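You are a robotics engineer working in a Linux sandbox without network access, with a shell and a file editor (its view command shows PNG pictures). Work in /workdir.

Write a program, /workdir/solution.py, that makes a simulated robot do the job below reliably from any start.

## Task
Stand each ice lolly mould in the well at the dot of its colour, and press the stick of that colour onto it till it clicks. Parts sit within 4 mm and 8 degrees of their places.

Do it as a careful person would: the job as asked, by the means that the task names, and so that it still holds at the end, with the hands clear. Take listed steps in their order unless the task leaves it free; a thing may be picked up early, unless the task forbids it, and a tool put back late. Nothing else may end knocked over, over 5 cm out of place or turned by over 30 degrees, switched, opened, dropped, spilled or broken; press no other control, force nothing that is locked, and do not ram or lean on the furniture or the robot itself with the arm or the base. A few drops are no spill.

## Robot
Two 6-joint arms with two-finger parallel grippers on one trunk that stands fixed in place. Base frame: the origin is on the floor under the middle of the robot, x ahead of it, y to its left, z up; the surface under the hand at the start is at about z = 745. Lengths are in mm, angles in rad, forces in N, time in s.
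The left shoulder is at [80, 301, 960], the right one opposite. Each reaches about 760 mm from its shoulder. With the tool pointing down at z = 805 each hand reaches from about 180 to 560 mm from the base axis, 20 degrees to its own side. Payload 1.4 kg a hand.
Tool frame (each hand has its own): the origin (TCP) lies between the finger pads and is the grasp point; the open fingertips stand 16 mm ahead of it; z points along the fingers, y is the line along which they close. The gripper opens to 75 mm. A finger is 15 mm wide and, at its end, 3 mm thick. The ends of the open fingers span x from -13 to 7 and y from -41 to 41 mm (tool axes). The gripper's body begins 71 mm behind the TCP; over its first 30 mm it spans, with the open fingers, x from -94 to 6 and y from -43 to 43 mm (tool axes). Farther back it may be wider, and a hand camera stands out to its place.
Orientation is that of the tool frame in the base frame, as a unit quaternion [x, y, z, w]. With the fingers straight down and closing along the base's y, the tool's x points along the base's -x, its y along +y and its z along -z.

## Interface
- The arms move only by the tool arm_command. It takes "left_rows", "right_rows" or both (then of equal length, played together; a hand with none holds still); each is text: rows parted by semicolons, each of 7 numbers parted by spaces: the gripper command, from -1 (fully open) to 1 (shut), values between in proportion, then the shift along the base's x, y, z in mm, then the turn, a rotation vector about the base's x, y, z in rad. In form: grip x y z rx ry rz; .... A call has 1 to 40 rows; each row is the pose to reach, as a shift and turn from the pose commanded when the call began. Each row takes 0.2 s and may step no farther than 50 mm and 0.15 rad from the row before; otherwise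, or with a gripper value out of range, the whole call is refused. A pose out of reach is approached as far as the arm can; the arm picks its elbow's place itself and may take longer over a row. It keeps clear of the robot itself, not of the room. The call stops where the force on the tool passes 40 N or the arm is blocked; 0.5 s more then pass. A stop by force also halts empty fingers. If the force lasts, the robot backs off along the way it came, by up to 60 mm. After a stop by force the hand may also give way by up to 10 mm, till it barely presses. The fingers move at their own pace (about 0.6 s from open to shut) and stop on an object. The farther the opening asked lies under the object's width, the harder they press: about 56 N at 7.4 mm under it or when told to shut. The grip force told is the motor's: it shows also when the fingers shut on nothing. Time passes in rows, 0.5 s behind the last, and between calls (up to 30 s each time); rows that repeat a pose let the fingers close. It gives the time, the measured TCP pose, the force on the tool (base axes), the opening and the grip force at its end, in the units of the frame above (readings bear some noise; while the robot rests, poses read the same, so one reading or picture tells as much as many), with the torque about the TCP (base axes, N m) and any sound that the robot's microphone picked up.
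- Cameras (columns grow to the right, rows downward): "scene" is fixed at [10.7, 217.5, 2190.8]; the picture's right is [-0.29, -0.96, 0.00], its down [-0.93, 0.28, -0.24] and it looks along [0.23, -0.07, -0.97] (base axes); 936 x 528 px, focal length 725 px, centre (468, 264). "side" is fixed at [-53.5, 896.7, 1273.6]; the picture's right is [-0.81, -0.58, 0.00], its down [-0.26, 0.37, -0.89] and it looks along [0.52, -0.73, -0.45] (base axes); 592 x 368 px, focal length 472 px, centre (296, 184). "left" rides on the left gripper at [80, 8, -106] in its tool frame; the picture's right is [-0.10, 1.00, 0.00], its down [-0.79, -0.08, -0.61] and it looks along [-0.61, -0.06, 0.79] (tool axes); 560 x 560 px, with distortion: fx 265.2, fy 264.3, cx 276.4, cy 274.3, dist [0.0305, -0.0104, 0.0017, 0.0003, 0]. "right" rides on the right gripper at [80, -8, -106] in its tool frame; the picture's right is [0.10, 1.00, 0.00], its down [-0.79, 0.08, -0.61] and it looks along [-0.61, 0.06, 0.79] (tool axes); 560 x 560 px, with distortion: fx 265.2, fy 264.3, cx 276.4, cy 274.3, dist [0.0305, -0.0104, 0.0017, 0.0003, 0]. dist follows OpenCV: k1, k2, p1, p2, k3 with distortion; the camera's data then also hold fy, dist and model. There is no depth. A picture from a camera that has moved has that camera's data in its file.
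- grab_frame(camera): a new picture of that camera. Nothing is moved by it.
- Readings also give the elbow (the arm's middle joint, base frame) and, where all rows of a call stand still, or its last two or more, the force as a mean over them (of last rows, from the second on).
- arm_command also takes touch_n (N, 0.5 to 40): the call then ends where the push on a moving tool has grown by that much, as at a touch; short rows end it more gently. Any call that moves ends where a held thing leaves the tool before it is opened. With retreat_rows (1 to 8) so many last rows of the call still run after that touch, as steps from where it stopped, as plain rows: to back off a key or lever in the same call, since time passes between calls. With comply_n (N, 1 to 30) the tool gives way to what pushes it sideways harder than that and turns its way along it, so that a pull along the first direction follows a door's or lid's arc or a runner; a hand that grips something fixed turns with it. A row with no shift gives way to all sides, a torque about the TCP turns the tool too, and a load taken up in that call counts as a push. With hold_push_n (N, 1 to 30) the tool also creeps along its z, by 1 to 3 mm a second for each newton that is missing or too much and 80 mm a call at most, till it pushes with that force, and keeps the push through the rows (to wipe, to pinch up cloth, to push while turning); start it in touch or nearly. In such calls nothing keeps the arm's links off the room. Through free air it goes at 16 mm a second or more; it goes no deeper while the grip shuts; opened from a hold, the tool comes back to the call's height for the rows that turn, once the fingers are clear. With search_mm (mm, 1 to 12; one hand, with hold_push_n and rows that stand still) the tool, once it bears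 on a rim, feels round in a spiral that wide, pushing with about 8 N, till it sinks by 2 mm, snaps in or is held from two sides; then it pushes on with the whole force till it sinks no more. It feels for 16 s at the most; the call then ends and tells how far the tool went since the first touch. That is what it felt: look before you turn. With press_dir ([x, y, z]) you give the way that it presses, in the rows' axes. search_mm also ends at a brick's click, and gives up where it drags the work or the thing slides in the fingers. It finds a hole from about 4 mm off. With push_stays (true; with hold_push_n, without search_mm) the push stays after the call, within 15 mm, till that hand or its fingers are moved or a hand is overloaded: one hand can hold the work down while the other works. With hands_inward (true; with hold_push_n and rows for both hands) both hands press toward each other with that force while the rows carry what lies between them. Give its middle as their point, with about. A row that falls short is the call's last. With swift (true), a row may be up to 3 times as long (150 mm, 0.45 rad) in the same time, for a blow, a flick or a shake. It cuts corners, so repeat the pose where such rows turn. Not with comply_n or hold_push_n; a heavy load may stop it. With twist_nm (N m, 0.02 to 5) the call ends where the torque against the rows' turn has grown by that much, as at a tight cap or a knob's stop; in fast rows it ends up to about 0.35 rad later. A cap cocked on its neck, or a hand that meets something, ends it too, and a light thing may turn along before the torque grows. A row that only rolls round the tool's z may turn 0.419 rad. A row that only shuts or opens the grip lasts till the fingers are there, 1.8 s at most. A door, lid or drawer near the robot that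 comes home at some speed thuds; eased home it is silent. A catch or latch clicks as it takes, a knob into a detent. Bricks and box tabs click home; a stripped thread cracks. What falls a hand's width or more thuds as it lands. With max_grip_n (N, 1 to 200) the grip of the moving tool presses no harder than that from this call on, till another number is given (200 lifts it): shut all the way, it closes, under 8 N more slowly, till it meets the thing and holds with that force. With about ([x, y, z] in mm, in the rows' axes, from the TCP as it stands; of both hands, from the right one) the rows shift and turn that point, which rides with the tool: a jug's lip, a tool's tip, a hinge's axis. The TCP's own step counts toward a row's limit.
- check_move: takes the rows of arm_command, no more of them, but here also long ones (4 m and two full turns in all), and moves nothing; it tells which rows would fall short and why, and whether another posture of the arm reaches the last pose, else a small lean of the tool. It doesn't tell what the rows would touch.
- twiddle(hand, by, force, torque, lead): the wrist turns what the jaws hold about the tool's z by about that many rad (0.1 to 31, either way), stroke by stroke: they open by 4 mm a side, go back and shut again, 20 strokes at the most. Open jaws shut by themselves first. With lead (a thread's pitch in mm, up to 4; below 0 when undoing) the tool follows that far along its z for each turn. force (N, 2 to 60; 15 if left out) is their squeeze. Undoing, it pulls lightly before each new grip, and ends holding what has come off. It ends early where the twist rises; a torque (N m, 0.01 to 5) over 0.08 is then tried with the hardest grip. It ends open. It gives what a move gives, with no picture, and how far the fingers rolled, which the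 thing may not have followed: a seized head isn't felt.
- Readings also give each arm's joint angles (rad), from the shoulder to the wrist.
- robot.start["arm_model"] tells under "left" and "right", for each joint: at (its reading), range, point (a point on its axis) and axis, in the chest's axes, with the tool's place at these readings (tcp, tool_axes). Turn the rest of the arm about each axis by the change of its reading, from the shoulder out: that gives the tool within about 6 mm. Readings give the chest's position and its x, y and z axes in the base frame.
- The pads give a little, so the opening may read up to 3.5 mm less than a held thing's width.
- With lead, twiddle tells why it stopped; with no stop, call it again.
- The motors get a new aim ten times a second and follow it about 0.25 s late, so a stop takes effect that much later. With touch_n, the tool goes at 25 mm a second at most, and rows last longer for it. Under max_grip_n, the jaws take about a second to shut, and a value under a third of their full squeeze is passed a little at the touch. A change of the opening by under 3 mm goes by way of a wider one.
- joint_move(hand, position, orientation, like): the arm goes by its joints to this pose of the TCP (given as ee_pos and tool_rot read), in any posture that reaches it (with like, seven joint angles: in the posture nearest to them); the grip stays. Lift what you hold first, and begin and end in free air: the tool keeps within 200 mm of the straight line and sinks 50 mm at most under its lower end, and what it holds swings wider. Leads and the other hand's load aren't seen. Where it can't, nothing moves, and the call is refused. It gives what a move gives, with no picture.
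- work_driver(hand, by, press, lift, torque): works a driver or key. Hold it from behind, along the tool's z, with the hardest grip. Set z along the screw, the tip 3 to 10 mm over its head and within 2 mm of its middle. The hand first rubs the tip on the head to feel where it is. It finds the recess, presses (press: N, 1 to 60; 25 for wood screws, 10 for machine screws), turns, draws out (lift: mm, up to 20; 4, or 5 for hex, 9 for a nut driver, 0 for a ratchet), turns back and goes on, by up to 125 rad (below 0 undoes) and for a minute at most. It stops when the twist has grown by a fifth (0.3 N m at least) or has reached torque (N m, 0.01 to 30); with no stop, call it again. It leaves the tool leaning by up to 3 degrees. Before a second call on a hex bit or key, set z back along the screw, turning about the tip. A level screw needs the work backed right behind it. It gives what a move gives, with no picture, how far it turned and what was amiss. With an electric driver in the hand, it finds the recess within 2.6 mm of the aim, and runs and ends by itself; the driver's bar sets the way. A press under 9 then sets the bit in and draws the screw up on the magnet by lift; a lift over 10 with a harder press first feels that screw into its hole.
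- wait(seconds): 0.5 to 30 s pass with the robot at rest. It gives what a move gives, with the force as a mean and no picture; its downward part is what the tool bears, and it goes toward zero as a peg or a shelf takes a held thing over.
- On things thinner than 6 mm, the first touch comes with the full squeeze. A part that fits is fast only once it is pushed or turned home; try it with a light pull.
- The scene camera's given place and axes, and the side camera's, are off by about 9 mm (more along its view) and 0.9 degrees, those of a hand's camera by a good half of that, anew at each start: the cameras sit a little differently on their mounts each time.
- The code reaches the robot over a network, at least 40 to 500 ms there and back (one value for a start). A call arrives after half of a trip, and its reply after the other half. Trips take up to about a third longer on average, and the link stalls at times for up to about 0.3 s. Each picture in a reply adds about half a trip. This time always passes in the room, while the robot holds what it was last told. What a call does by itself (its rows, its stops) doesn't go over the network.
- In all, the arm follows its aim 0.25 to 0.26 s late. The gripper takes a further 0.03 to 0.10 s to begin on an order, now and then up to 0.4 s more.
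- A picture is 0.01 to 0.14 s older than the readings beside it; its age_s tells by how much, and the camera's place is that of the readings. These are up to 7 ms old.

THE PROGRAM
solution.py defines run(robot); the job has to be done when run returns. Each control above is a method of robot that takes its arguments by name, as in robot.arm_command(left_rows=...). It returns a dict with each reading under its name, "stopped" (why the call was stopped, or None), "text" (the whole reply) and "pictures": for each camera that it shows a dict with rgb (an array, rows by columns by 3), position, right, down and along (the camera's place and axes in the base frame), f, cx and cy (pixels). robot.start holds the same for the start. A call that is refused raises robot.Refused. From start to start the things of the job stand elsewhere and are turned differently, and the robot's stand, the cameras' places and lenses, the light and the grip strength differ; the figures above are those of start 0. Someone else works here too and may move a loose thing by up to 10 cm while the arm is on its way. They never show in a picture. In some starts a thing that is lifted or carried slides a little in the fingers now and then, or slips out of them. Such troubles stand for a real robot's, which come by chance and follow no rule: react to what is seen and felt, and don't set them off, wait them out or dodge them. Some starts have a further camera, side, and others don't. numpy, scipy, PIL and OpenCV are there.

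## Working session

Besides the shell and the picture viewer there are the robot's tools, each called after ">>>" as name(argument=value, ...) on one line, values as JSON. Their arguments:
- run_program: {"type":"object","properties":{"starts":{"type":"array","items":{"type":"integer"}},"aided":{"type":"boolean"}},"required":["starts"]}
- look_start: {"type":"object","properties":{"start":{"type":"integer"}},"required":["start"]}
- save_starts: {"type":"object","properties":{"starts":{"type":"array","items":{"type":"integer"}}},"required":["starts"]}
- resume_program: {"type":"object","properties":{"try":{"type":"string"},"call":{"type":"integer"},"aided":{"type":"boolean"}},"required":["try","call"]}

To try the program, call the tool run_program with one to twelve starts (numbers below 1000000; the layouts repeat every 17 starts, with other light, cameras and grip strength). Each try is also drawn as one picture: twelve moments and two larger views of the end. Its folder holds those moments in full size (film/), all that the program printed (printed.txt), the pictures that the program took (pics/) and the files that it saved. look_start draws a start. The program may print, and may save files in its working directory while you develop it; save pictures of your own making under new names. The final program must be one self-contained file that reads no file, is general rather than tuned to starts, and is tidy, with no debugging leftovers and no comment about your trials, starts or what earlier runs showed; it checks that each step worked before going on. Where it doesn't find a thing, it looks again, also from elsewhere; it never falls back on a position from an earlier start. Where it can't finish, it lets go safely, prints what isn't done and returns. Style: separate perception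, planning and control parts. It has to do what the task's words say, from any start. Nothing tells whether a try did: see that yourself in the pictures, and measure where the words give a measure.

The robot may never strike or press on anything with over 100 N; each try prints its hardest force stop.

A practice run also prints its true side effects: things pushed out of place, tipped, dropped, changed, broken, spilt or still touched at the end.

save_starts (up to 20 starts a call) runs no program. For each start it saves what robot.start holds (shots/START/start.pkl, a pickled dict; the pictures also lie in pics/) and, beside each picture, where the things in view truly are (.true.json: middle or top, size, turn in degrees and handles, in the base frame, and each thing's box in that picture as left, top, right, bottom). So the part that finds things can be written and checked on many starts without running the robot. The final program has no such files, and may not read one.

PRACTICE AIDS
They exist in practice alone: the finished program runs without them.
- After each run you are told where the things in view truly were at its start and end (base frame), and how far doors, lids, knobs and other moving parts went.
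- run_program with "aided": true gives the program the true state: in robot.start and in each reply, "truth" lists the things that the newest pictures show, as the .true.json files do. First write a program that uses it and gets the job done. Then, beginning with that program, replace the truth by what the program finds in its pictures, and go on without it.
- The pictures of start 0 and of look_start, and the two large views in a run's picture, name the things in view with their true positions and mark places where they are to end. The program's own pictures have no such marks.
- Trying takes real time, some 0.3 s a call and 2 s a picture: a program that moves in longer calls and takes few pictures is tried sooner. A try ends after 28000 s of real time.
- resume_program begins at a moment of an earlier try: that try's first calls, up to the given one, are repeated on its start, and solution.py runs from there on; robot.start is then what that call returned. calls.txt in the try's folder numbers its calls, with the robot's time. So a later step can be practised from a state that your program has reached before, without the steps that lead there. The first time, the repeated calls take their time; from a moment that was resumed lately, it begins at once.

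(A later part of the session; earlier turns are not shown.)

```bash
cd /workdir && cat src/e_world.py src/f_grasps.py
```

```text
# ======================================================================================
# Perception: finding the things and keeping track of them
# ======================================================================================

SHAPES = {"stand": STAND_SHAPE, "tray": TRAY_SHAPE, "rack": RACK_SHAPE, "leaflet": LEAFLET_SHAPE,
          "mould": MOULD_SHAPE, "stick": STICK_SHAPE}
RESTS = {"mould": resting_poses(MOULD_SHAPE, [(0, 0, 2), (87, 0, 1), (87, 90, 1)]),
         "stick": resting_poses(STICK_SHAPE, [(0, 0, 12), (76, 0, 2), (91, 0, 3), (106, 0, 2), (120, 0, 2), (150, 0, 6), (73, 90, 2),
                                              (95, 90, 3), (112, 90, 2), (100, 45, 2), (100, 135, 2)])}
ROUGHNESS = {"stand": 1.0, "tray": 4.0, "rack": 3.0, "leaflet": 8.0, "mould": 1.0, "stick": 1.0}
FLAT = spread((40, 40, 0.3), (0.1, 0.1, 15))
NUDGE = {"mould": spread((4, 4, 2), (3, 3, 10)), "stick": spread(4, 8)}


@lru_cache(None)
def probes(kind):
    """Points on a thing just inside its outline, and points on the table just outside it."""
    def around(corners):
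        return np.vstack([points_along(a, b, 28) for a, b in zip(corners, np.roll(corners, -1, 0))])

    if kind in ("mould", "stick"):
        return SHAPES[kind].cloud[::25], np.zeros((0, 3))
    if kind == "leaflet":
        half, slope = LEAFLET["x"] / 2, np.array([0, LEAFLET["y"], LEAFLET["height"]])
        return tuple(np.vstack([points_along(np.array([-x, y, 0]), np.array([x, y, 0]), 25)] +
                               [np.outer(np.linspace(0.03, 0.4, 7), slope) + (s * x, 0, 0) for s in (-1, 1)])
                     for x, y in ((half - 10, 10), (half + 14, -12)))
    d = {"stand": STAND, "tray": TRAY, "rack": RACK}[kind]
    return tuple(around(rounded(d["x"] + 2 * g, d["y"] + 2 * g, d["r"] + g, 8, steps=2)) for g in (-7, 11))


class World:
    """What the robot knows of itself and of the table."""

    def __init__(self):
        self.belief = Belief()
        self.tools = {h: Tool(self.belief, h) for h in HANDS}
        self.cameras = {h: Frame(self.belief, MOUNTS[h], spread((3, 3, 6), 0.3), self.tools[h]) for h in HANDS}
        self.fixtures = [Thing(self.belief, kind) for kind in ("stand", "tray", "rack", "leaflet")]
        self.stand, self.tray, self.rack, self.leaflet = self.fixtures
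        self.moulds = {c: Thing(self.belief, "mould", c) for c in COLOURS}
        self.sticks = {c: Thing(self.belief, "stick", c) for c in COLOURS}
        self.parts = [*self.moulds.values(), *self.sticks.values()]
        self.dots, self.surveyed = np.zeros((5, 5)), False
        self.random = np.random.default_rng(0)

    # ---- what stands where

    def bodies(self, *without, margin=0.0):
        return [(t.shape, t.pose, margin) for t in self.fixtures + self.parts if t.found and t not in without]

    def held(self, hand):
        return [p for p in self.parts if p.parent is self.tools[hand]]

    def arm_bodies(self, hand, margin=0.0):
        tool = self.tools[hand]
        return gripper_bodies(hand, tool.pose, tool.gap, margin) + link_bodies(hand, tool.joints, margin)

    def twin(self, part):
        return (self.sticks if part.kind == "mould" else self.moulds)[part.colour]

    def seat(self, part):
        """The frame on which a part belongs, and the part's place in that frame."""
        if part.kind == "stick":
            return self.twin(part), shift(z=MOULD["height"])
        order = max(itertools.permutations(range(5)), key=lambda wells: self.dots[range(5), wells].sum())
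        return self.stand, shift((order[COLOURS.index(part.colour)] - 2) * STAND["pitch"], 0, STAND["floor"])

    # ---- pictures

    def view(self, camera, picture):
        view = View(camera, picture)
        if camera not in self.cameras:
            self.cameras[camera] = Frame(self.belief, view.pose, spread((9, 9, 16), 0.9))
        view.arms = {h: (t.reading, t.gap) for h, t in self.tools.items()}
        return self.aim(view)

    def aim(self, view):
        """Gives a view the camera pose and the arms that the belief now holds for its moment."""
        view.pose, view.robot = self.cameras[view.camera].pose, []
        for hand, (reading, gap) in view.arms.items():
            tool = self.tools[hand]
            joints = tool.joints if np.abs(reading - tool.reading).max() < 0.02 else tool.reading + tool.errors[:6]
            joints = joints + reading - tool.reading
            T = forward(hand, joints)
            if hand == view.camera:
                view.pose = T @ self.cameras[hand].local
                view.robot += [(s, U, 1.5) for s, U, _ in gripper_bodies(hand, T, gap) if s is not CAMERA_SHAPES[hand]]
            else:
                view.robot += gripper_bodies(hand, T, gap, 2) + link_bodies(hand, joints)
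        return view

    def fuse_fit(self, slopes, before, fit, floor):
        softer = np.linalg.inv(np.eye(6) + fit.information @ floor)
        self.belief.fuse(slopes, softer @ fit.information, softer @ (fit.pull + fit.information @ to_vector(inv(before) @ fit.pose)))

    def fit_fingers(self, view):
        """Learns from the open fingers how the camera sits on its hand."""
        tool, camera = self.tools[view.camera], self.cameras[view.camera]
        view.robot = [(PALM_SHAPE, tool.pose, 3)]
        fit = Fit([view], OPEN_FINGERS, tool.pose, tool.covariance_from(camera) + spread(0.5, 0.05), reaches=(18, 10, 5, 3))
        if fit.support > 0.7:
            self.fuse_fit(tool.slopes_from(camera), tool.pose, fit, spread(0.2, 0.1))
        self.aim(view)
        return fit.support > 0.7

    def read_dots(self, view):
        """Adds up how much the dot at each well shows each colour."""
        places = carry(self.stand.pose, np.array([((k - 2) * STAND["pitch"], STAND["dot_y"], STAND["plate"] + 0.5) for k in range(5)]))
        clear = view.shows(places) & ~hidden(view, places, self.bodies(self.stand, margin=3))
        local = carry(inv(self.stand.pose), np.vstack([view.pose[:3, 3], places]))
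        clear &= crossings(STAND_SHAPE, local[0], local[1:]).min(1) > 1
        pixels = view.project(places)[0][None]
        self.dots += [clear * view.scale(places[2]) * sample(view.feature(colour), pixels)[0] for colour in COLOURS]

    # ---- keeping track

    def samples(self, mean, covariance, count):
        vectors = self.random.multivariate_normal(mean, covariance, count, method="eigh")
        return vectors, pose(Rotation.from_rotvec(vectors[:, 3:]).as_matrix(), vectors[:, :3])

    def blur(self, view, thing, covariance):
        """By how many pixels a thing may typically be off in the view."""
        corners = thing.shape.corners[::max(1, len(thing.shape.corners) // 8)]
        moved = carry(thing.pose @ self.samples(np.zeros(6), covariance, 50)[1], corners)
        return np.median(np.linalg.norm(view.project(moved)[0] - view.project(carry(thing.pose, corners))[0], axis=-1))

    def register(self, view):
        """Finds a camera whose pose is little known, from all the things that it should see at once."""
        camera = self.cameras[view.camera]
        things = [t for t in self.fixtures + self.parts if t.sure and self.exposed(view, t) > 0.15]
        if not things:
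            return
        anchor = min(things, key=lambda t: np.trace(t.covariance_from(camera)[:3, :3]))
        mean, covariance = np.zeros(6), anchor.covariance_from(camera)
        if self.blur(view, anchor, covariance) < 5:
            return
        covariance, stiffness = 1.5 * covariance, np.linalg.inv(covariance + spread(1, 0.1))
        for count in (3000, 800, 800, 800):
            vectors, moves = self.samples(mean, covariance, count)
            moves = anchor.pose @ moves @ inv(anchor.pose)
            scores = sum(rate_poses(view, t.colour or t.shape.feature, *probes(t.kind), moves @ t.pose) for t in things)
            best = vectors[np.argsort(0.004 * (vectors @ stiffness * vectors).sum(1) - scores)[:30]]
            mean, covariance = best.mean(0), 1.5 * np.cov(best.T)
        information = np.linalg.inv(covariance + spread(4, 1.5))
        self.belief.fuse(anchor.slopes_from(camera), information, information @ mean)
        self.aim(view)

    def fit_near(self, view, thing, covariance):
        """The best fit within what the covariance allows; a wide one is first searched by samples."""
        T, blur, bodies = thing.pose, self.blur(view, thing, covariance), self.bodies(thing, margin=1)
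        starts = [T]
        if blur > 5:
            poses = T @ self.samples(np.zeros(6), covariance, 600)[1]
            scores = rate_poses(view, thing.colour or thing.shape.feature, *probes(thing.kind), poses)
            starts += best_apart(poses, scores, 5 if blur > 12 else 2, 3, 0.1)
        reaches = (14, 8, 4, 3) if blur > 5 else (7, 4, 3) if blur > 2 else (4, 3)
        fits = [Fit([view], thing.shape, start, covariance, thing.colour, bodies, reaches, T) for start in starts]
        return max(fits, key=lambda fit: fit.support * min(fit.count, 60))

    def overlap(self, view, part, T):
        twin = self.twin(part)
        return Overlap(view, part.shape, T, part.colour, self.bodies(part, margin=1),
                       [(twin.shape, twin.pose, 0)] * twin.found + [(LEAFLET_SHAPE, self.leaflet.pose, 0)] * self.leaflet.found)

    def agrees(self, view, thing, fit, covariance):
        miss = to_vector(inv(thing.pose) @ fit.pose)
        if fit.count < 20 or fit.support < 0.45 or miss @ np.linalg.solve(covariance, miss) > 24:
            return False
        return not thing.colour or self.overlap(view, thing, fit.pose).filled > 0.8

    def exposed(self, view, thing):
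        """The share of a thing that the view shows."""
        points = carry(thing.pose, thing.shape.cloud[::len(thing.shape.cloud) // 60])
        return np.mean(view.shows(points) & ~hidden(view, points, self.bodies(thing)))

    def track(self, view, thing):
        """Measures a thing in the newest view: True if it is there, False if it is gone, None if unclear."""
        camera, exposed = self.cameras[view.camera], self.exposed(view, thing)
        if exposed < 0.2:
            return None
        mm = ROUGHNESS[thing.kind] * (0.15 + 0.001 * np.linalg.norm(thing.centre - camera.pose[:3, 3]))
        floor = spread(mm, np.degrees(mm / thing.shape.radius))
        nudge = NUDGE.get(thing.kind, spread((4, 4, 0), (0, 0, 3)))
        for extra in (0 * nudge, nudge):
            covariance = thing.covariance_from(camera) + floor + extra
            fit = self.fit_near(view, thing, covariance)
            if self.agrees(view, thing, fit, covariance) and (not extra.any() or fit.support > 0.6):
                thing.loosen(extra)
                self.fuse_fit(thing.slopes_from(camera), thing.pose, fit, floor)
                self.aim(view)
                return True
        if thing.colour:
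            overlap = self.overlap(view, thing, thing.pose)
            return False if overlap.miss > 100 and overlap.filled < 0.7 else None
        return False if exposed > 0.6 and fit.support < 0.35 and thing is not self.leaflet else None

    def observe(self, view, focus=()):
        """Measures what the newest view shows from near enough, the things in focus last."""
        self.register(view)
        eye = view.pose[:3, 3]
        near = [t for t in self.fixtures + self.parts if view.camera not in HANDS or np.linalg.norm(t.centre - eye) < 380 + 2 * t.shape.radius]
        seen = {}
        for thing in [t for t in near if t not in focus] + list(focus):
            if thing.found:
                seen[thing] = self.track(view, thing)
                if seen[thing] is False:
                    thing.sure = False
        if seen.get(self.stand):
            self.read_dots(view)
        return seen

    # ---- finding anew

    def find_fixture(self, view, thing):
        """Searches the whole table for a fixture in a view from above."""
        yaws = rad(np.arange(-120, -59, 6) if thing is self.leaflet else np.arange(0, 180, 7.5))
        places = np.stack(np.meshgrid(np.arange(280, 790, 11), np.arange(-560, 760, 11), [TABLE_Z]), -1).reshape(-1, 3)
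        for other in self.fixtures:
            if other.found and other.sure and other is not thing:
                places = places[other.shape.distance(carry(inv(other.pose), places + 6 * UP)) > 30]
        poses = (pose(p=places)[:, None] @ turn(2, yaws)).reshape(-1, 4, 4)
        scores = rate_poses(view, thing.shape.feature, *probes(thing.kind), poses)
        starts = best_apart(poses, scores, 4, 25, 0.3)
        if thing is not self.leaflet:
            starts = [T @ turn(2, k * np.pi / 2) for T in starts for k in (range(4) if T is starts[0] else (0, 2))]
        fits = [Fit([view], thing.shape, T, FLAT, None, self.bodies(thing), (10, 6, 3)) for T in starts]
        scores = rate_poses(view, thing.shape.feature, *probes(thing.kind), np.array([fit.pose for fit in fits]))
        score, best = max(zip(scores, fits), key=lambda pair: pair[0] + pair[1].support * min(1, pair[1].count / 60))
        if best.support > 0.35 and score > 0.3:
            thing.reset(best.pose, FLAT)
            thing.found = thing.sure = True
            self.track(view, thing)
        return thing.sure

    def rate(self, views, part, T):
        """How well a part at a pose explains its colour in the views, from 0 to 1."""
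        overlaps = [(self.overlap(v, part, T), min(v.scale(T[:3, 3]), 1.5)) for v in views]
        hit = sum(o.hit * w for o, w in overlaps)
        return hit / (hit + sum((1.5 * o.miss + o.stray) * w for o, w in overlaps) + 60)

    def guesses(self, views, part, places):
        """Poses that a part may have at the given places, each with its rating, the best first."""
        rated = []
        for place in places:
            near = sorted((v for v in views if v.shows(place[None])[0]), key=lambda v: -self.coloured_pixels(v, part.colour, place))[:4]
            bodies, starts = self.bodies(part, margin=1), []
            for view in near[:2]:
                unknown = view.masked | (footprint(view, [b for b in bodies if b[0].radius < 70]) > 0)
                coloured = view.feature(part.colour)
                weights = np.where(unknown, coloured - 0.1, 1.7 * coloured - 0.7).astype(np.float32)
                starts += match_outlines(view, part.shape, RESTS[part.kind], view.project(place)[0], weights, 5 if part.kind == "stick" else 3)

            def refine(start):
                standing = part.kind == "mould" and start[2, 2] > 0.99
                fit = Fit(near, part.shape, start, spread((8, 8, 2), (1, 1, 15)) if standing else spread(8, 15), part.colour, bodies)
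                sunk = TABLE_Z - carry(fit.pose, part.shape.corners)[:, 2].min()
                return self.rate(near, part, fit.pose) + 0.3 * fit.support - 0.03 * max(0, sunk - 3) if fit.count else 0, fit

            here = sorted(map(refine, starts), key=lambda r: -r[0])
            if here and 0.5 < here[0][0] < 1.15:
                flips = (np.eye(4), turn(0, np.pi)) if part.kind == "stick" else (np.eye(4),)
                here += [refine(here[0][1].pose @ flip @ turn(2, rad(roll))) for flip in flips for roll in (0, 45, 90, 135)]
            rated += here
        return sorted(rated, key=lambda r: -r[0])

    @staticmethod
    def coloured_pixels(view, colour, place):
        steps = np.linspace(-50, 50, 25) * view.scale(place)
        pixels = view.project(place)[0] + np.stack(np.meshgrid(steps, steps), -1)
        return (sample(view.feature(colour), pixels) * ((pixels >= 0) & (pixels < view.size)).all(-1)).sum() * view.scale(place)

    def coloured_places(self, views, colour, known):
        """Places on the table that show a colour which the known bodies don't explain."""
        places = []
        for view in views:
            excluded = cv2.dilate(footprint(view, known), np.ones((7, 7), np.uint8)) | view.masked
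            if self.stand.found:
                dots = [circle(STAND["dot_r"] + 5, (k - 2) * STAND["pitch"], STAND["dot_y"], STAND["plate"]) for k in range(5)]
                paint(excluded, [view.project(carry(self.stand.pose, d))[0] for d in dots if view.shows(carry(self.stand.pose, d)).any()])
            for pixel in patches(view, colour, excluded)[:4]:
                if all(np.linalg.norm(view.project(p)[0] - pixel) > 55 * view.scale(p) for p in places):
                    places.append(view.at_height(pixel, TABLE_Z + 30))
        return places[:5]

    def find_parts(self, views, parts):
        """Finds anew the mould, the stick or both of one colour."""
        for part in parts:
            part.found = False
        known = [(t.shape, t.pose, 0) for t in (self.leaflet, self.twin(parts[0])) if t.found]
        places = self.coloured_places(views, parts[0].colour, known)
        options = [[g for g in self.guesses(views, p, places) if g[0] > 0.55] + [(0, None)] for p in parts]

        def worth(choice):
            centres = [carry(f.pose, p.shape.centre[None])[0] for p, (_, f) in zip(parts, choice) if f]
            return sum(rating for rating, _ in choice) - 9 * (len(centres) == 2 and np.linalg.norm(centres[0] - centres[1]) < 28)

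        for part, (rating, fit) in zip(parts, max(itertools.product(*options), key=worth)):
            if fit:
                part.reset(fit.pose, 3 * fit.covariance + spread(2, 2))
            part.found, part.sure, part.rating = fit is not None, rating > 1.03, rating
# ======================================================================================
# Planning: clearances and grasps
# ======================================================================================

GRASP = np.dtype([("pose", float, (4, 4)), ("width", float), ("opening", float), ("cost", float), ("hold", int)])

# Where a part may be held: closing axis, width, height on the part, depths of that point in the fingers, cost.
HOLDS = {"mould": ((0, 27.0, 60, (0, 8), 0.0), (1, 41.0, 60, (0, 8), 0.4), (0, 23.0, 20, (3, 11), 1.0), (1, 37.0, 20, (3, 11), 1.2)),
         "stick": ((0, 10.6, 22, (5, 11), 0.0), (0, 10.6, 28, (9,), 0.3), (1, 24.0, 19, (5, 11), 1.2),
                   (1, 42.9, 0, (6, 11), 0.6), (0, 29.1, 0, (6, 11), 0.9),
                   (0, 3.6, -24, (6,), 0.3), (0, 3.6, -40, (4, 11), 0.3), (1, 11.9, -22, (6,), 0.7), (1, 11.9, -38, (6, 11), 0.7))}
STANDOFF = 55.0


def clearance(bodies, obstacles, enough=25.0, hopeless=-4.0):
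    """For bodies with arrays of poses, the least gap to the obstacles, up to enough."""
    count = max(len(T) for _, T, _ in [*bodies, *obstacles] if T.ndim == 3)
    least = np.full(count, enough)
    for shape, T, margin in sorted(bodies, key=lambda body: body[0].radius):
        for other, U, other_margin in obstacles:
            relative = np.broadcast_to(inv(U) @ T, (count, 4, 4))
            middle = carry(relative, shape.centre[None])[:, 0]
            rough = np.linalg.norm(np.maximum(np.maximum(other.low - middle, middle - other.high), 0), axis=1)
            near = np.flatnonzero((rough - shape.radius - margin - other_margin < least) & (least > hopeless))
            for some in np.array_split(near, len(near) // 300 + 1) if len(near) else ():
                gaps = other.distance(carry(relative[some].astype(np.float32), shape.cloud)).min(1)
                least[some] = np.minimum(least[some], gaps - margin - other_margin)
    return least


def table_clearance(bodies):
    """For bodies with arrays of poses, the least gap to the table and to the wall behind it."""
    gaps = []
    for shape, T, margin in bodies:
        corners = carry(T, shape.corners)
        gaps.append(np.minimum(corners[..., 2].min(-1) - TABLE_Z, WALL_X - corners[..., 0].max(-1)) - margin)
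    return np.min(gaps, 0)


@lru_cache(None)
def grasps_of(kind):
    """Tool poses in a part's frame at which the fingers touch nothing but the faces they pinch."""
    grasps = []
    for hold, (axis, width, height, depths, cost) in enumerate(HOLDS[kind]):
        for angle, flip, depth in itertools.product(rad(np.arange(0, 360, 15)), (0, np.pi), depths):
            T = shift(z=height) @ turn(2, np.pi / 2 * (1 - axis)) @ turn(1, angle) @ pose(POINT_DOWN) @ turn(2, flip) @ shift(2, 0, -depth)
            grasps.append((T, width, width + 20, cost + 0.03 * depth, hold))
    grasps = np.array(grasps, GRASP)
    gaps = [clearance(gripper_bodies("left", grasps["pose"] @ shift(z=-back), grasps["width"] + spare), [(SHAPES[kind], np.eye(4), 0)])
            for back, spare in ((0, 7), (12, 12), (28, 12))]
    return grasps[np.min(gaps, 0) > 1.4]


def varied(grasps, count, angle=0.45):
    """The cheapest grasps that differ from each other."""
    grasps, chosen = grasps[np.argsort(grasps["cost"], kind="stable")], []
    left = np.ones(len(grasps), bool)
    while left.any() and len(chosen) < count:
        chosen.append(left.argmax())
        mm, turned = apart(grasps["pose"][chosen[-1]], grasps["pose"])
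        left &= (turned > angle) | (mm > 16)
    return grasps[chosen]


def shortfall(value, wanted, cost):
    """A cost that grows from 0 at the wanted value to the given cost at 0."""
    return cost * np.maximum(1 - value / wanted, 0) ** 2
```

```bash
cd /workdir && cat src/g_planner.py src/h_control.py; cat dev/t12.py dev/logged.py dev/viz.py dev/w_survey.py dev/t9.py build.py
```

```text
# ======================================================================================
# Planning: routes, picks, hand-overs and places
# ======================================================================================

PARKED = {h: inverse(h, tool_pose((185, 540 * s, 1010), rad(62 * s), rad(12)))[0] for h, s in SIDE.items()}
EASY_JOINTS = np.array([0.0, 0.2, 0.1, -0.9, 0.0, 0.0])
JOINT_LEVERS = np.array([450, 450, 350, 220, 180, 110])
ENTRY_HEIGHTS = {"mould": (0, 15, 36, 60, 88), "stick": (0, 12, 35, 66, 98)}
HALF_TURN = turn(2, np.pi)

Pick = namedtuple("Pick", "hand grasp cost handovers")
Handover = namedtuple("Handover", "grasp meeting cost")


class Planner:
    """Chooses poses and paths from what the world model holds; it moves nothing."""

    def __init__(self, world):
        self.world = world
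        self.random = np.random.default_rng(1)
        self.turns = pose(Rotation.random(1500, random_state=2).as_matrix())

    # ---- what an arm can do

    def reach(self, hand, poses):
        """True joint angles for tool poses, and the room that they and their readings leave."""
        joints, room = inverse(hand, poses)
        return joints, np.minimum(room, joint_room(joints - self.world.tools[hand].offsets))

    def obstacles(self, *without):
        world = self.world
        things = [(t.shape, t.pose, 0 if t.sure else 6) for t in world.fixtures + world.parts if t.found and t not in without]
        return things + [(SHELF_SHAPE, np.eye(4), 4)] + [(UNSEEN_SHAPE, np.eye(4), 0)] * (not world.surveyed)

    def gaps(self, bodies, obstacles, enough=12.0):
        return np.minimum(clearance(bodies, obstacles, enough), table_clearance(bodies))

    def arm_gaps(self, hand, joints, opening, obstacles, enough=12.0):
        bodies = gripper_bodies(hand, forward(hand, joints), opening) + link_bodies(hand, joints)[1:]
        return self.gaps(bodies, obstacles, enough)

    def rate_stations(self, hand, stations, obstacles, least):
        """The cost of going through some stations (tool poses, opening), for each of an array of options."""
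        solved = [self.reach(hand, poses) for poses, _ in stations]
        room = np.min([r for _, r in solved], 0)
        gap = np.where(room > 0.03, 12.0, -np.inf)
        for (joints, _), (_, opening) in zip(solved, stations):
            alive = gap > least
            if alive.any():
                opening = np.broadcast_to(opening, gap.shape)[alive]
                gap[alive] = np.minimum(gap[alive], self.arm_gaps(hand, joints[alive], opening, obstacles))
        awkward = (((solved[0][0] - EASY_JOINTS) / (9, 2, 3, 1.5, 1.3, 3)) ** 2).sum(-1)
        return np.where(gap > least, shortfall(np.maximum(gap, -9), 8, 4) + shortfall(room, 0.25, 1.5) + awkward, np.inf)

    # ---- routes through free air

    def route(self, hand, goal, opening):
        """Joint angles that lead from the present ones to the goal, clear of everything; or None."""
        world, tool = self.world, self.world.tools[hand]
        load = world.held(hand)
        obstacles = self.obstacles(*load) + world.arm_bodies(OTHER[hand])

        def gaps(joints):
            gap = self.arm_gaps(hand, joints, opening, obstacles, 22.0)
            for part in load:
                gap = np.minimum(gap, self.gaps([(part.shape, forward(hand, joints) @ part.local, 0)], obstacles, 22.0))
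            return gap

        def length(a, b):
            return np.linalg.norm((a - b) * JOINT_LEVERS, axis=-1)

        ends = np.array([tool.joints, goal])
        end_gaps = gaps(ends)

        def passable(joints):
            wanted = np.minimum(20, (end_gaps - 1.5 + 0.2 * length(joints[:, None], ends)).min(1))
            return gaps(joints) >= wanted

        nodes = [ends]
        for T in forward(hand, ends):
            inward = unit(np.array([60, 300 * SIDE[hand], 0]) - T[:3, 3] * (1, 1, 0))
            moves = [up * UP + back * inward for up in (0, 45, 100, 170) for back in (0, 60, 140)][1:] + [-b * T[:3, 2] for b in (40, 90)]
            nodes.append(inverse(hand, pose(p=moves) @ T)[0])
        mixed = np.linspace(*ends, 40) + self.random.normal(size=(40, 6)) * (0.3, 0.3, 0.3, 0.3, 0.2, 0.2) + (0, -0.35, 0.1, 0, 0, 0)
        nodes = np.vstack(nodes + [mixed, PARKED[hand]])
        nodes[2:] = np.clip(nodes[2:], JOINT_LOW + 0.1, JOINT_HIGH - 0.1)
        nodes = np.vstack([ends, nodes[2:][passable(nodes[2:])]])
        lengths, checked = length(nodes[:, None], nodes) + 25, set()
        for _ in range(150):
            previous = shortest_path(lengths, indices=1, return_predecessors=True)[1]
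            if previous[0] < 0:
                return None
            way = [0]
            while way[-1] != 1:
                way.append(previous[way[-1]])
            for i, j in zip(way, way[1:]):
                if (i, j) not in checked and not passable(np.linspace(nodes[i], nodes[j], int(lengths[i, j] / 14) + 2)).all():
                    lengths[i, j] = lengths[j, i] = 0
                    break
                checked.add((i, j))
            else:
                return nodes[way[1:]]
        return None

    def vantage(self, part, earlier):
        """An empty hand and its joint angles for a near, clear look at a thing from a new side; or None."""
        world, best = self.world, (np.inf, None)
        points = carry(part.pose, part.shape.cloud[::len(part.shape.cloud) // 50])
        yaw, tilt, roll, distance = (self.random.uniform(a, b, 700) for a, b in ((-2, 2), (0, 1.1), (-1.2, 1.2), (190, 380)))
        sights = tool_pose((0, 0, 0), yaw, tilt) @ turn(2, roll)
        for hand in (h for h in HANDS if not world.held(h)):
            tools = pose(p=part.centre - (distance + part.shape.radius - 50)[:, None] * sights[:, :3, 2]) @ sights @ turn(1, 0.27) @ shift(-80, 0, 106)
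            novelty = sum(np.exp(-(np.linalg.norm(sights[:, :3, 2] - unit(part.centre - eye), axis=1) / 0.4) ** 2) for eye in earlier)
            joints, room = self.reach(hand, tools)
            travel = np.linalg.norm((joints - world.tools[hand].joints) * JOINT_LEVERS, axis=1)
            costs = np.where(room > 0.1, distance / 100 + 2 * novelty + travel / 900, np.inf)
            order = np.argsort(costs)[:min(60, np.isfinite(costs).sum())]
            if len(order):
                order = order[self.arm_gaps(hand, joints[order], OPEN, self.obstacles(), 25.0) > 22]
            for k in order[:30]:
                eye = (tools[k] @ MOUNTS[hand])[:3, 3]
                cost = costs[k] + 4 * blocked(eye, points, world.bodies(part)).mean()
                best = min(best, (cost, (hand, joints[k])), key=lambda option: option[0])
        return best[1]

    # ---- picking up

    def picks(self, part, hand, least):
        """The grasps that a hand can take on a part where it lies, with their costs."""
        grasps = grasps_of(part.kind)
        grasps = grasps[self.reach(hand, part.pose @ grasps["pose"])[1] > 0.03]
        narrow = grasps.copy()
        narrow["opening"] -= 9
        narrow["cost"] += 0.7
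        grasps = np.concatenate([grasps, narrow])
        if len(grasps):
            stations = [(part.pose @ grasps["pose"] @ shift(z=-back), grasps["opening"]) for back in (0, 12, 30, STANDOFF)]
            grasps["cost"] += self.rate_stations(hand, stations, self.obstacles(part), least)
        return grasps[np.isfinite(grasps["cost"])]

    def lift(self, part, hand, T, width, slack=0.0):
        """Tool poses from T on that draw a part out from where it lies, and their cost; or None."""
        place, obstacles = part.pose, self.obstacles(part)
        axis = place[:3, 2] * np.sign(place[2, 2])
        if part.kind == "stick" and place[2, 2] > 0.9:
            ways = [[h * axis] for h in (72, 64)]
            around = self.obstacles(part, self.world.rack, self.world.twin(part))
        else:
            sideways = [unit(s * axis * (1, 1, 0)) for s in (-1, 1)] + [turn(2, a)[:3, 0] for a in rad(np.arange(0, 360, 30))]
            ways = [[70 * UP], [30 * UP, 30 * UP - 45 * T[:3, 2]], [4 * UP, 4 * UP - 60 * T[:3, 2]]]
            ways += [[h * UP, h * UP + d * way, 70 * UP + d * way] for d in (20, 40, 70) for h in (8, 3, 16) for way in sideways]
            around = obstacles
        resting = min(1.5, clearance([(part.shape, place[None], 0)], around)[0]) - 1.0 - slack
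        best = None
        for batch in (ways[:3], ways[3:]):
            if not batch or best and best[1] < 1.0:
                break
            moves = np.array([np.concatenate([np.linspace(a, b, 12 // len(way) + 1)[1:] for a, b in zip([0 * UP, *way], way)]) for way in batch])
            part_gaps = clearance([(part.shape, pose(p=moves.reshape(-1, 3)) @ place, 0)], around, 6.0).reshape(len(batch), -1)
            lengths = np.linalg.norm(moves[:, -1, :2], axis=1) * (len(batch) > 3)
            costs = np.where(part_gaps.min(1) >= resting, shortfall(part_gaps[:, 2:], 6, 1.5).mean(1) + lengths / 100, np.inf)
            for k in np.argsort(costs)[:min(8, np.isfinite(costs).sum())]:
                joints, room = self.reach(hand, pose(p=moves[k]) @ T)
                gap = self.arm_gaps(hand, joints, width, obstacles).min()
                cost = costs[k] + shortfall(gap, 4, 1.5)
                if room.min() > 0.01 and gap > 0.5 - slack and (best is None or cost < best[1]):
                    best = (pose(p=batch[k]) @ T, cost)
        return best

    def fetch(self, part, least=1.5, slack=0.0):
        """The best pick of a part that leads on to its seat, or only to a better place; or None."""
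        finals = {h: self.finals(part, h) for h in HANDS}
        picks = {h: self.picks(part, h, least) for h in HANDS if not self.world.held(h)}
        best, lifts = None, {}
        for handovers in (0, 1, 2, 3) if part.kind == "stick" or part.pose[2, 2] < 0.9 else (0,):
            options = []
            for hand, grasps in picks.items():
                if len(grasps) and len(finals[HANDS[(HANDS.index(hand) + handovers) % 2]]):
                    grasps = grasps.copy()
                    if handovers == 0:
                        grasps["cost"] += self.seatings(part, hand, grasps)[0]
                    options += [(hand, g) for g in varied(grasps[np.isfinite(grasps["cost"])], 12 if handovers < 2 else 5)]
            for hand, grasp in sorted(options, key=lambda option: option[1]["cost"]):
                cost = grasp["cost"] + 3.0 * handovers
                if best and cost + 1.5 * handovers >= best.cost:
                    break
                key = (hand, grasp["pose"].tobytes())
                if key not in lifts:
                    lifts[key] = self.lift(part, hand, part.pose @ grasp["pose"], grasp["width"], slack)
                step = lifts[key] and (handovers == 0 or self.handover(part, hand, grasp, handovers, finals))
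                if step:
                    cost += lifts[key][1] + (step.cost if handovers else 0)
                    if best is None or cost < best.cost:
                        best = Pick(hand, grasp, cost, handovers)
        return best

    def fetch_aside(self, part, least=1.5, slack=0.0):
        """The best pick of a part after which it can be put down somewhere easy; or None."""
        options = [(h, g) for h in HANDS if not self.world.held(h) for g in varied(self.picks(part, h, least), 10)]
        for hand, grasp in sorted(options, key=lambda option: option[1]["cost"]):
            lift = self.lift(part, hand, part.pose @ grasp["pose"], grasp["width"], slack)
            if lift and self.free_place(part, hand, grasp) is not None:
                return Pick(hand, grasp, grasp["cost"] + lift[1] + 9, None)
        return None

    # ---- putting down

    def seatings(self, part, hand, grasps):
        """For each grasp, the cost of setting the part on its seat and which way round it then goes."""
        frame, local = self.world.seat(part)
        costs = []
        for way in (np.eye(4), HALF_TURN):
            tools = frame.pose @ local @ way @ grasps["pose"]
            stations = [(tools, grasps["width"] + 9)] + [(shift(z=h) @ tools, grasps["width"]) for h in ENTRY_HEIGHTS[part.kind][2:]]
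            stations += [(tools @ shift(z=-back), grasps["width"] + 9) for back in (15, 40)]
            lean = np.arccos(-tools[:, 2, 2])
            costs.append(self.rate_stations(hand, stations, self.obstacles(part), 1.5) + 1.5 * lean ** 2)
        return np.min(costs, 0), np.argmin(costs, 0)

    def finals(self, part, hand):
        """The grasps with which a hand can set a part on its seat, with their costs."""
        grasps = grasps_of(part.kind)
        grasps = grasps[(grasps["pose"][:, 2, 2] < -0.2) & (grasps["hold"] < {"mould": 2, "stick": 5}[part.kind])]
        grasps["cost"] = 2 * grasps["cost"] + self.seatings(part, hand, grasps)[0]
        return varied(grasps[np.isfinite(grasps["cost"])], 50, 0.2)

    def free_place(self, part, hand, grasp):
        """A resting pose for a held part on a free spot of the table that is easy to reach; or None."""
        rests = RESTS[part.kind]
        rests = rests[rests[:, 2, 2] > 0.99] if part.kind == "mould" else rests[rests[:, 2, 2] < 0.5]
        rests = np.concatenate([rests, turn(2, np.pi) @ rests, rests @ HALF_TURN])
        spots = np.array(list(itertools.product(range(270, 460, 45), range(-330, 480, 45), [0])), float)
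        for shape, T, _ in self.world.bodies(part):
            spots = spots[shape.distance(carry(inv(T), spots + (TABLE_Z + 15) * UP)) > 75]
        poses = (pose(p=spots)[:, None] @ rests).reshape(-1, 4, 4)
        poses[:, 2, 3] += TABLE_Z + 1.5 - carry(poses, part.shape.corners)[..., 2].min(1)
        easy = (350, 330) if part.kind == "mould" else (340, -150)
        costs = np.linalg.norm(poses[:, :2, 3] - easy, axis=1) / 120 + (carry(poses, part.shape.centre[None])[:, 0, 2] - TABLE_Z) / 4
        costs += np.where(self.reach(hand, poses @ grasp["pose"])[1] > 0.1, 0, np.inf)
        costs += np.where(table_clearance(gripper_bodies(hand, poses @ grasp["pose"], grasp["width"])) > 1.5, 0, np.inf)
        order = np.argsort(costs)[:min(200, np.isfinite(costs).sum())]
        if not len(order):
            return None
        tools = poses[order] @ grasp["pose"]
        stations = [(T, grasp["width"] + 16) for T in (tools, shift(z=50) @ tools, tools @ shift(z=-40))]
        costs = costs[order] + self.rate_stations(hand, stations, self.obstacles(part), 1.5)
        return poses[order[costs.argmin()]] if np.isfinite(costs.min()) else None

    # ---- from one hand to the other

    def takers(self, hand, grasp, options):
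        """Those options for the other hand that keep clear of a hand's grasp, coming and going."""
        taker = OTHER[hand]
        options = options[options["pose"][:, :3, 2] @ grasp["pose"][:3, 2] < 0.4]
        gap = np.full(len(options), 12.0)
        for back, away in ((0, 0), (20, 0), (STANDOFF, 0), (0, 20), (0, 45)):
            alive = gap > 3
            if alive.any():
                giving = gripper_bodies(hand, grasp["pose"] @ shift(z=-away), grasp["width"] + (0 if back else 12))
< truncated lines 260-287 >
...)], costs.min()) if np.isfinite(costs.min()) else None

    def handover(self, part, hand, grasp, count, finals):
        """The first of so many hand-overs that end in a grasp fit for the seat; or None."""
        spare = grasps_of(part.kind)
        options = finals[OTHER[hand]] if count == 1 else varied(spare[spare["hold"] >= {"mould": 2, "stick": 3}[part.kind]], 90, 0.7)
        for taken in varied(self.takers(hand, grasp, options), 4, 0.7):
            rest = count == 1 or self.handover(part, OTHER[hand], taken, count - 1, finals)
            meeting = rest and self.meeting(part, hand, grasp, taken)
            if meeting:
                return Handover(taken, meeting[0], taken["cost"] + 0.5 * meeting[1] + (rest.cost if count > 1 else 0))
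        return None
# ======================================================================================
# Control: moving arms whose joints are soft and stick
# ======================================================================================


class Arms:
    """Plays paths of true joint angles, leading each joint by what its friction holds it back."""

    FRICTION = np.array([4.0, 11.0, 7.5, 6.5, 6.5, 6.0]) / 1000
    SCATTER = np.array([1.8, 3.0, 3.0, 2.5, 2.5, 2.5]) / 1000
    BACKLASH = np.array([2.7, 0.8, 0.0, 0.0, 0.0, 0.8]) / 1000

    def __init__(self, robot, world):
        self.robot, self.world = robot, world
        self.command = {h: self.read_joints(robot.start, h) for h in HANDS}
        self.side = {h: np.zeros(6) for h in HANDS}
        self.opening = {h: OPEN for h in HANDS}
        self.take_in(robot.start)

    @staticmethod
    def read_joints(reply, hand):
        return inverse(hand, pose(Rotation.from_quat(reply[f"{hand}_tool_rot"]).as_matrix(), reply[f"{hand}_ee_pos"]))[0]

    def take_in(self, reply):
        self.reply = reply
        for hand, tool in self.world.tools.items():
            reading = self.read_joints(reply, hand)
            lag = (self.command[hand] - reading) / self.FRICTION
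            self.side[hand] = np.where(np.abs(lag) > 0.3, np.sign(lag), self.side[hand])
            tool.read(reading - self.BACKLASH * self.side[hand], reply[f"{hand}_finger_gap"])

    def look(self, camera):
        return self.world.view(camera, self.robot.grab_frame(camera=camera)["pictures"][camera])

    def play(self, hand, commands, **options):
        """Sends commanded joint angles as rows, in as many calls as it takes; False if it was stopped."""
        grip = 1 - 2 * self.opening[hand] / OPEN
        while len(commands):
            start, poses = forward(hand, self.command[hand]), forward(hand, commands[:40])
            turns = Rotation.from_matrix(poses[:, :3, :3] @ start[:3, :3].T).as_rotvec()
            count = max(1, np.argmax(np.append(np.linalg.norm(turns, axis=1) > 2.0, True)))
            rows = np.c_[np.full(count, grip), poses[:count, :3, 3] - start[:3, 3], turns[:count]]
            reply = self.robot.arm_command(**{f"{hand}_rows": ";".join(" ".join(f"{v:.5f}" for v in row) for row in rows)}, **options)
            self.command[hand] = self.read_joints(reply, hand) if reply["stopped"] else commands[count - 1]
            self.take_in(reply)
            if reply["stopped"]:
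                return False
            commands = commands[count:]
        return True

    def follow(self, hand, path, speed, **options):
        """Goes along true joint angles, from the present ones on, at about that many mm a second."""
        tool = self.world.tools[hand]
        path = np.vstack([tool.joints, path])
        fine = np.vstack([np.linspace(a, b, 8, endpoint=False) for a, b in zip(path, path[1:])] + [path[-1]])
        poses = forward(hand, fine)
        mm, angle = apart(poses[:-1], poses[1:])
        clock = np.cumsum(np.append(0, np.maximum(mm / min(0.2 * speed, 34), angle / min(0.001 * speed, 0.095)) + 1e-6))
        ticks = np.cumsum([0] + [1] * int(np.ceil(clock[-1])) + [0.4])
        steps = np.stack([np.interp(ticks / ticks[-1] * clock[-1], clock, joint) for joint in fine.T], 1)
        moving = np.ptp(steps, axis=0) > 0.002
        lead = np.sign(np.diff(steps, axis=0)) * (self.FRICTION + self.BACKLASH)
        commands = np.where(moving, steps[1:] + lead, tool.joints) - tool.offsets
        return self.play(hand, np.vstack([commands, commands[-1]]), **options)

    def glide(self, hand, poses, speed, **options):
        """Goes in straight lines through true tool poses."""
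        return self.follow(hand, inverse(hand, lines_through(self.world.tools[hand].pose, poses, 6))[0], speed, **options)

    def settle(self, hand, T, tolerance, point=np.eye(4), height_weight=1.0, tries=5):
        """Nudges the tool till a frame that rides on it is where the true tool pose T would put it.

        A joint that starts to move lands a little off, so only those move that are worth it.
        """
        tool = self.world.tools[hand]
        subsets = np.array(list(itertools.product((0, 1), repeat=6)))
        for attempt in range(tries + 1):
            here = tool.pose @ point
            weights = np.diag([1, 1, height_weight, 35, 35, 35]) @ adjoint(pose(here[:3, :3]))
            error = weights @ to_vector(inv(here) @ T @ point)
            if np.linalg.norm(error) < tolerance or attempt == tries:
                break
            J = (weights @ adjoint(inv(point)) @ tool_jacobian(hand, tool.joints)) * subsets[:, None]
            turns = np.linalg.solve(J.transpose(0, 2, 1) @ J + 30 * np.eye(6), (error @ J)[..., None])
            expected = ((error - (J @ turns)[..., 0]) ** 2).sum(1) + ((J * self.SCATTER) ** 2).sum((1, 2))
            turn_by = np.clip(turns[expected[1:].argmin() + 1, :, 0], -0.04, 0.04)
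            way = np.sign(turn_by)
            lead = way * (self.FRICTION + self.BACKLASH) * np.where(way == self.side[hand], 1, 0.85)
            lead = np.where(way * (self.command[hand] - tool.reading) > np.abs(lead), self.command[hand] - tool.reading, lead)
            if not self.play(hand, np.linspace(self.command[hand], tool.reading + turn_by + lead, 4)[1:]):
                break
        return np.linalg.norm(error)

    def set_opening(self, hand, opening):
        self.opening[hand] = opening
        return self.play(hand, np.array([self.command[hand]]))
from viz import *
def mkworld(lay):
    S=pickle.load(open(f'/workdir/dev/state{lay}.pkl','rb'));w=World();w.surveyed=True;w.dots=np.eye(5)
    for h in HANDS: w.tools[h].read(PARKED[h],75)
    for t in w.fixtures+w.parts: t.reset(S[str(t)],spread(1,1));t.found=t.sure=True
    return w
def desc(g):
    T=g['pose'];return 'hold%d ang%.0f op%.0f'%(g['hold'],np.degrees(np.arccos(-T[2,2])),g['opening']-g['width'])
if __name__=='__main__':
  for lay in map(int,sys.argv[1:]):
    w=mkworld(lay);P=Planner(w);out=[]
    for c,t in w.sticks.items():
        if STAND_SHAPE.distance(carry(inv(w.stand.pose)@t.pose,STICK_SHAPE.cloud)).min()<5:
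            p=P.fetch_aside(t);out.append(f'aside {c} '+(f'{p.hand[0]} {desc(p.grasp)} c{p.cost:.1f}' if p else 'NONE'));t.reset(pose(p=(-10,-150,0))@RESTS['stick'][12+48+3]@np.eye(4),spread(1,1));t.local[:2,3]=(300,-200)
    for group in (w.moulds,w.sticks):
        todo=list(group.values())
        while todo:
            for t in todo:
                t0=time.time();p=P.fetch(t)
                if p: break
            else:
                t=todo[0];p=P.fetch_aside(t)
            T=t.pose@p.grasp['pose'] if p else None
            out.append(f"{t.colour[0]}{t.kind[0]}:"+(f"{p.hand[0]} H{p.handovers} {desc(p.grasp)} tilt{np.degrees(np.arccos(-T[2,2])):.0f} c{p.cost:.1f}" if p else 'NONE')+f' {time.time()-t0:.0f}s')
            todo.remove(t);f,l=w.seat(t);t.reset(l,spread(1,1),f)
    print(lay,' | '.join(out),flush=True)
import pickle,time,cv2,numpy as np
def pack(r):
    r=dict(r)
    if r.get('pictures'): r['pictures']={k:{**p,'rgb':cv2.imencode('.png',p['rgb'],[16,1])[1]} for k,p in r['pictures'].items()}
    return r
def unpack(r):
    r=dict(r)
    if r.get('pictures'): r['pictures']={k:{**p,'rgb':cv2.imdecode(p['rgb'],1)} for k,p in r['pictures'].items()}
    return r
class Logged:
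    def __init__(s,robot):
        s.r=robot;s.start=robot.start;s.Refused=robot.Refused;s.f=open('log.pkl','wb');s.n=0;pickle.dump(('start',{},pack(s.start)),s.f)
    def __getattr__(s,name):
        def call(**k):
            r=getattr(s.r,name)(**k);s.n+=1;pickle.dump((name,k,pack(r)),s.f);s.f.flush();return r
        return call
def records(d):
    import glob
    f=open(glob.glob(f'/workdir/runs/{d}*/log.pkl')[0],'rb')
    while True:
        try: yield pickle.load(f)
        except EOFError: return
class End(Exception): pass
class Replay:
    class Refused(Exception): pass
    def __init__(s,d): s.it=records(d);s.start=unpack(next(s.it)[2]);s.n=0
    def __getattr__(s,name):
        def call(**k):
            try: n,k0,r=next(s.it)
            except StopIteration: raise End('end of log')
            s.n+=1
            if n!=name: raise End(f'diverged at {s.n}: {n} vs {name}')
            return unpack(r)
        return call
import sys,pickle,time
sys.path.insert(0,'/workdir/dev')
from sol import *
from mont import mont
np.set_printoptions(precision=2,suppress=True,linewidth=170)
def true_pose(t):
    n=t['name'];T=pose(p=t['centre'])@turn(2,rad(t['yaw']))
    if 'stick' in n: return T@shift(z=9)
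    if 'leaflet' in n: return T@shift(0,-t['size'][1]/2,-t['size'][2]/2)
    return T@shift(z=-t['size'][2]/2)
def shape_of(n):
    for k,s in(('mould',MOULD_SHAPE),('stick',STICK_SHAPE),('stand',STAND_SHAPE),('teal',TRAY_SHAPE),('grey',RACK_SHAPE),('leaflet',LEAFLET_SHAPE)):
        if k in n: return s
def truth(s):
    import glob,json
    T={}
    for k in (s%17,s%17+17):
      for f in glob.glob(f'/workdir/shots/{k}/pics/*.true.json'):
        for t in json.load(open(f))['things']: T[t['name']]=t
    return T
def draw(view,items,z=2,crop=None,gamma=.75):
    im=cv2.resize((255*(view.rgb/255.)**gamma).astype(np.uint8),None,fx=z,fy=z,interpolation=cv2.INTER_CUBIC)
    for it in items:
        if isinstance(it,Fit):
            for e in it.edges:
                if e.view is not view: continue
                w=e.equations(it.pose,2.5)[2]
                for p,k in zip(view.project(carry(it.pose,e.points))[0],w): cv2.circle(im,tuple(((p+.5)*z*8-4).astype(int)),8,(0,255,255) if k>.4 else(255,0,255),-1,cv2.LINE_AA,3)
        else:
            sh,T=it[:2]
            if len(sh.points): P=Edges(view,sh,T,'red',it[2] if len(it)>2 and isinstance(it[2],list) else []).pixels
            else:
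                P,dd=view.project(carry(T,np.vstack([points_along(a,b,5) for bl in sh.blocks for a,b,_,_ in bl.edges])));P=P[dd>20]
            for p in P:
                if np.abs(p).max()<5000: cv2.circle(im,tuple(((p+.5)*z*8-4).astype(int)),8,(255,255,255) if len(it)<4 else it[3],-1,cv2.LINE_AA,3)
    if crop is not None:
        c,r=crop;c=((np.array(c)+.5)*z).astype(int);r=int(r*z);im=cv2.copyMakeBorder(im,r,r,r,r,0);c=np.clip(c,0,[im.shape[1]-2*r,im.shape[0]-2*r]);im=im[c[1]:c[1]+2*r,c[0]:c[0]+2*r]
    return im
def read_pose(last,h): return pose(Rotation.from_quat(last[h+'_tool_rot']).as_matrix(),last[h+'_ee_pos'])
import sys
sys.path.insert(0,'/workdir/dev')
from logged import Logged
def run(robot):
    robot=Logged(robot);w=World();arms=Arms(robot,w)
    def go(h,T): 
        a,room=inverse(h,T);assert room>0,(h,T,a);arms.follow(h,[a],200)
    park={h:tool_pose((170,540*s,1000),rad(65*s),0) for h,s in SIDE.items()}
    for h in HANDS: go(h,park[h])
    for c in robot.start['pictures']:
        if c not in HANDS: robot.grab_frame(camera=c)
    P={'left':[((400,480,950),20,10,0),((450,330,930),-20,20,-30),((380,180,940),0,15,35),((420,40,940),-35,25,-20)],
       'right':[((400,-350,950),10,10,10),((470,-200,930),40,25,50),((350,-80,940),0,20,-20),((400,50,950),35,25,35)]}
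    for h in HANDS:
        for k,(p,yaw,tilt,roll) in enumerate(P[h]):
            T=tool_pose(p,rad(yaw),rad(tilt))@turn(2,rad(yaw-roll));go(h,T)
            if k in(1,2):
                e=[apart(w.tools[h].pose,T)[0]]
                for i in range(3):
                    arms.settle(h,T,.8,1);e.append(apart(w.tools[h].pose,T)[0])
                print(h,np.round(e,1))
            robot.grab_frame(camera=h)
        go(h,park[h])
from viz import *
from logged import *
def feed(d):
    it=records(d);start=unpack(next(it)[2])
    class R: pass
    R.start=start;w=World();arms=Arms(R,w);cmd={h:read_pose(start,h) for h in HANDS}
    def gen():
        for n,k,r in it:
            if n=='arm_command':
                h='left' if 'left_rows' in k else 'right';v=np.array(k[h+'_rows'].split(';')[-1].split(),float)
                cmd[h]=pose(Rotation.from_rotvec(v[4:]).as_matrix()@cmd[h][:3,:3],cmd[h][:3,3]+v[1:4]);arms.command[h]=inverse(h,cmd[h])[0];arms.take_in(r)
            elif n=='grab_frame': yield w.view(k['camera'],unpack(r)['pictures'][k['camera']])
    return w,start,gen()
def report(w,tr):
    for t in w.fixtures+w.parts:
        n=[k for k in tr if {'tray':'teal','rack':'grey'}.get(t.kind,t.kind) in k and (t.colour or '') in k]
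        if not t.found: print('  ',t,'NOT FOUND');continue
        if not n: continue
        q=tr[n[0]];T=t.pose;c=carry(T,np.array([[0,0,-9. if t.kind=='stick' else q['size'][2]/2]]))[0] if t.kind!='leaflet' else carry(T,np.array([[0,96.5,132.5]]))[0]
        print('  %-13s'%t,'d',(c-q['centre']).round(1),'tilt %.0f/%d'%(np.degrees(np.arccos(T[2,2])),q['tilt']),'yaw %.0f/%.0f'%(np.degrees(np.arctan2(T[1,0],T[0,0])),q['yaw']),'r %.2f'%getattr(t,'rating',0))
if __name__=='__main__':
    s=int(sys.argv[1]);w,start,G=feed(f'007_start{s}');t0=time.time();V=[];ims=[]
    for h in HANDS: print(w.fit_fingers(w.view(h,start['pictures'][h])),end=' ')
    for v in G:
        if v.camera=='scene': print([w.find_fixture(v,t) for t in (w.tray,w.leaflet,w.stand,w.rack)],time.time()-t0)
        else:
            if v.camera in HANDS: w.fit_fingers(v)
            print(v.camera,{str(k):x for k,x in w.observe(v).items()},'%.1f'%(time.time()-t0))
        V.append(v)
    for v in V: w.aim(v)
    for c in COLOURS: w.find_parts(V,[w.moulds[c],w.sticks[c]])
    print(time.time()-t0);report(w,truth(s));print(w.dots.round(1))
    for h in HANDS: print(h,w.tools[h].errors[:6]*1e3,np.sqrt(np.diag(w.belief.P)[w.tools[h].slot][:6])*1e3)
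    for v in V:
        im=draw(v,[(t.shape,t.pose,w.bodies(t)) for t in w.fixtures+w.parts if t.found],z=1 if v.camera=='scene' else 1.5,gamma=.8);ims.append(im[:530,:930])
    mont([ims[i] for i in(0,1,3,4,7,8)],'/workdir/v/a.png',2)
import glob,sys
t='\n\n'.join(open(f).read() for f in sorted(glob.glob('/workdir/src/[a-z]_*.py'))).replace('#DIMS\n',open('/workdir/src/dims.py').read())
open('/workdir/dev/sol.py','w').write(t)
if len(sys.argv)>1:
    if sys.argv[1]!='final': t+='\n\n'+open('/workdir/dev/'+sys.argv[1]+'.py').read()
    open('/workdir/solution.py','w').write(t)
```

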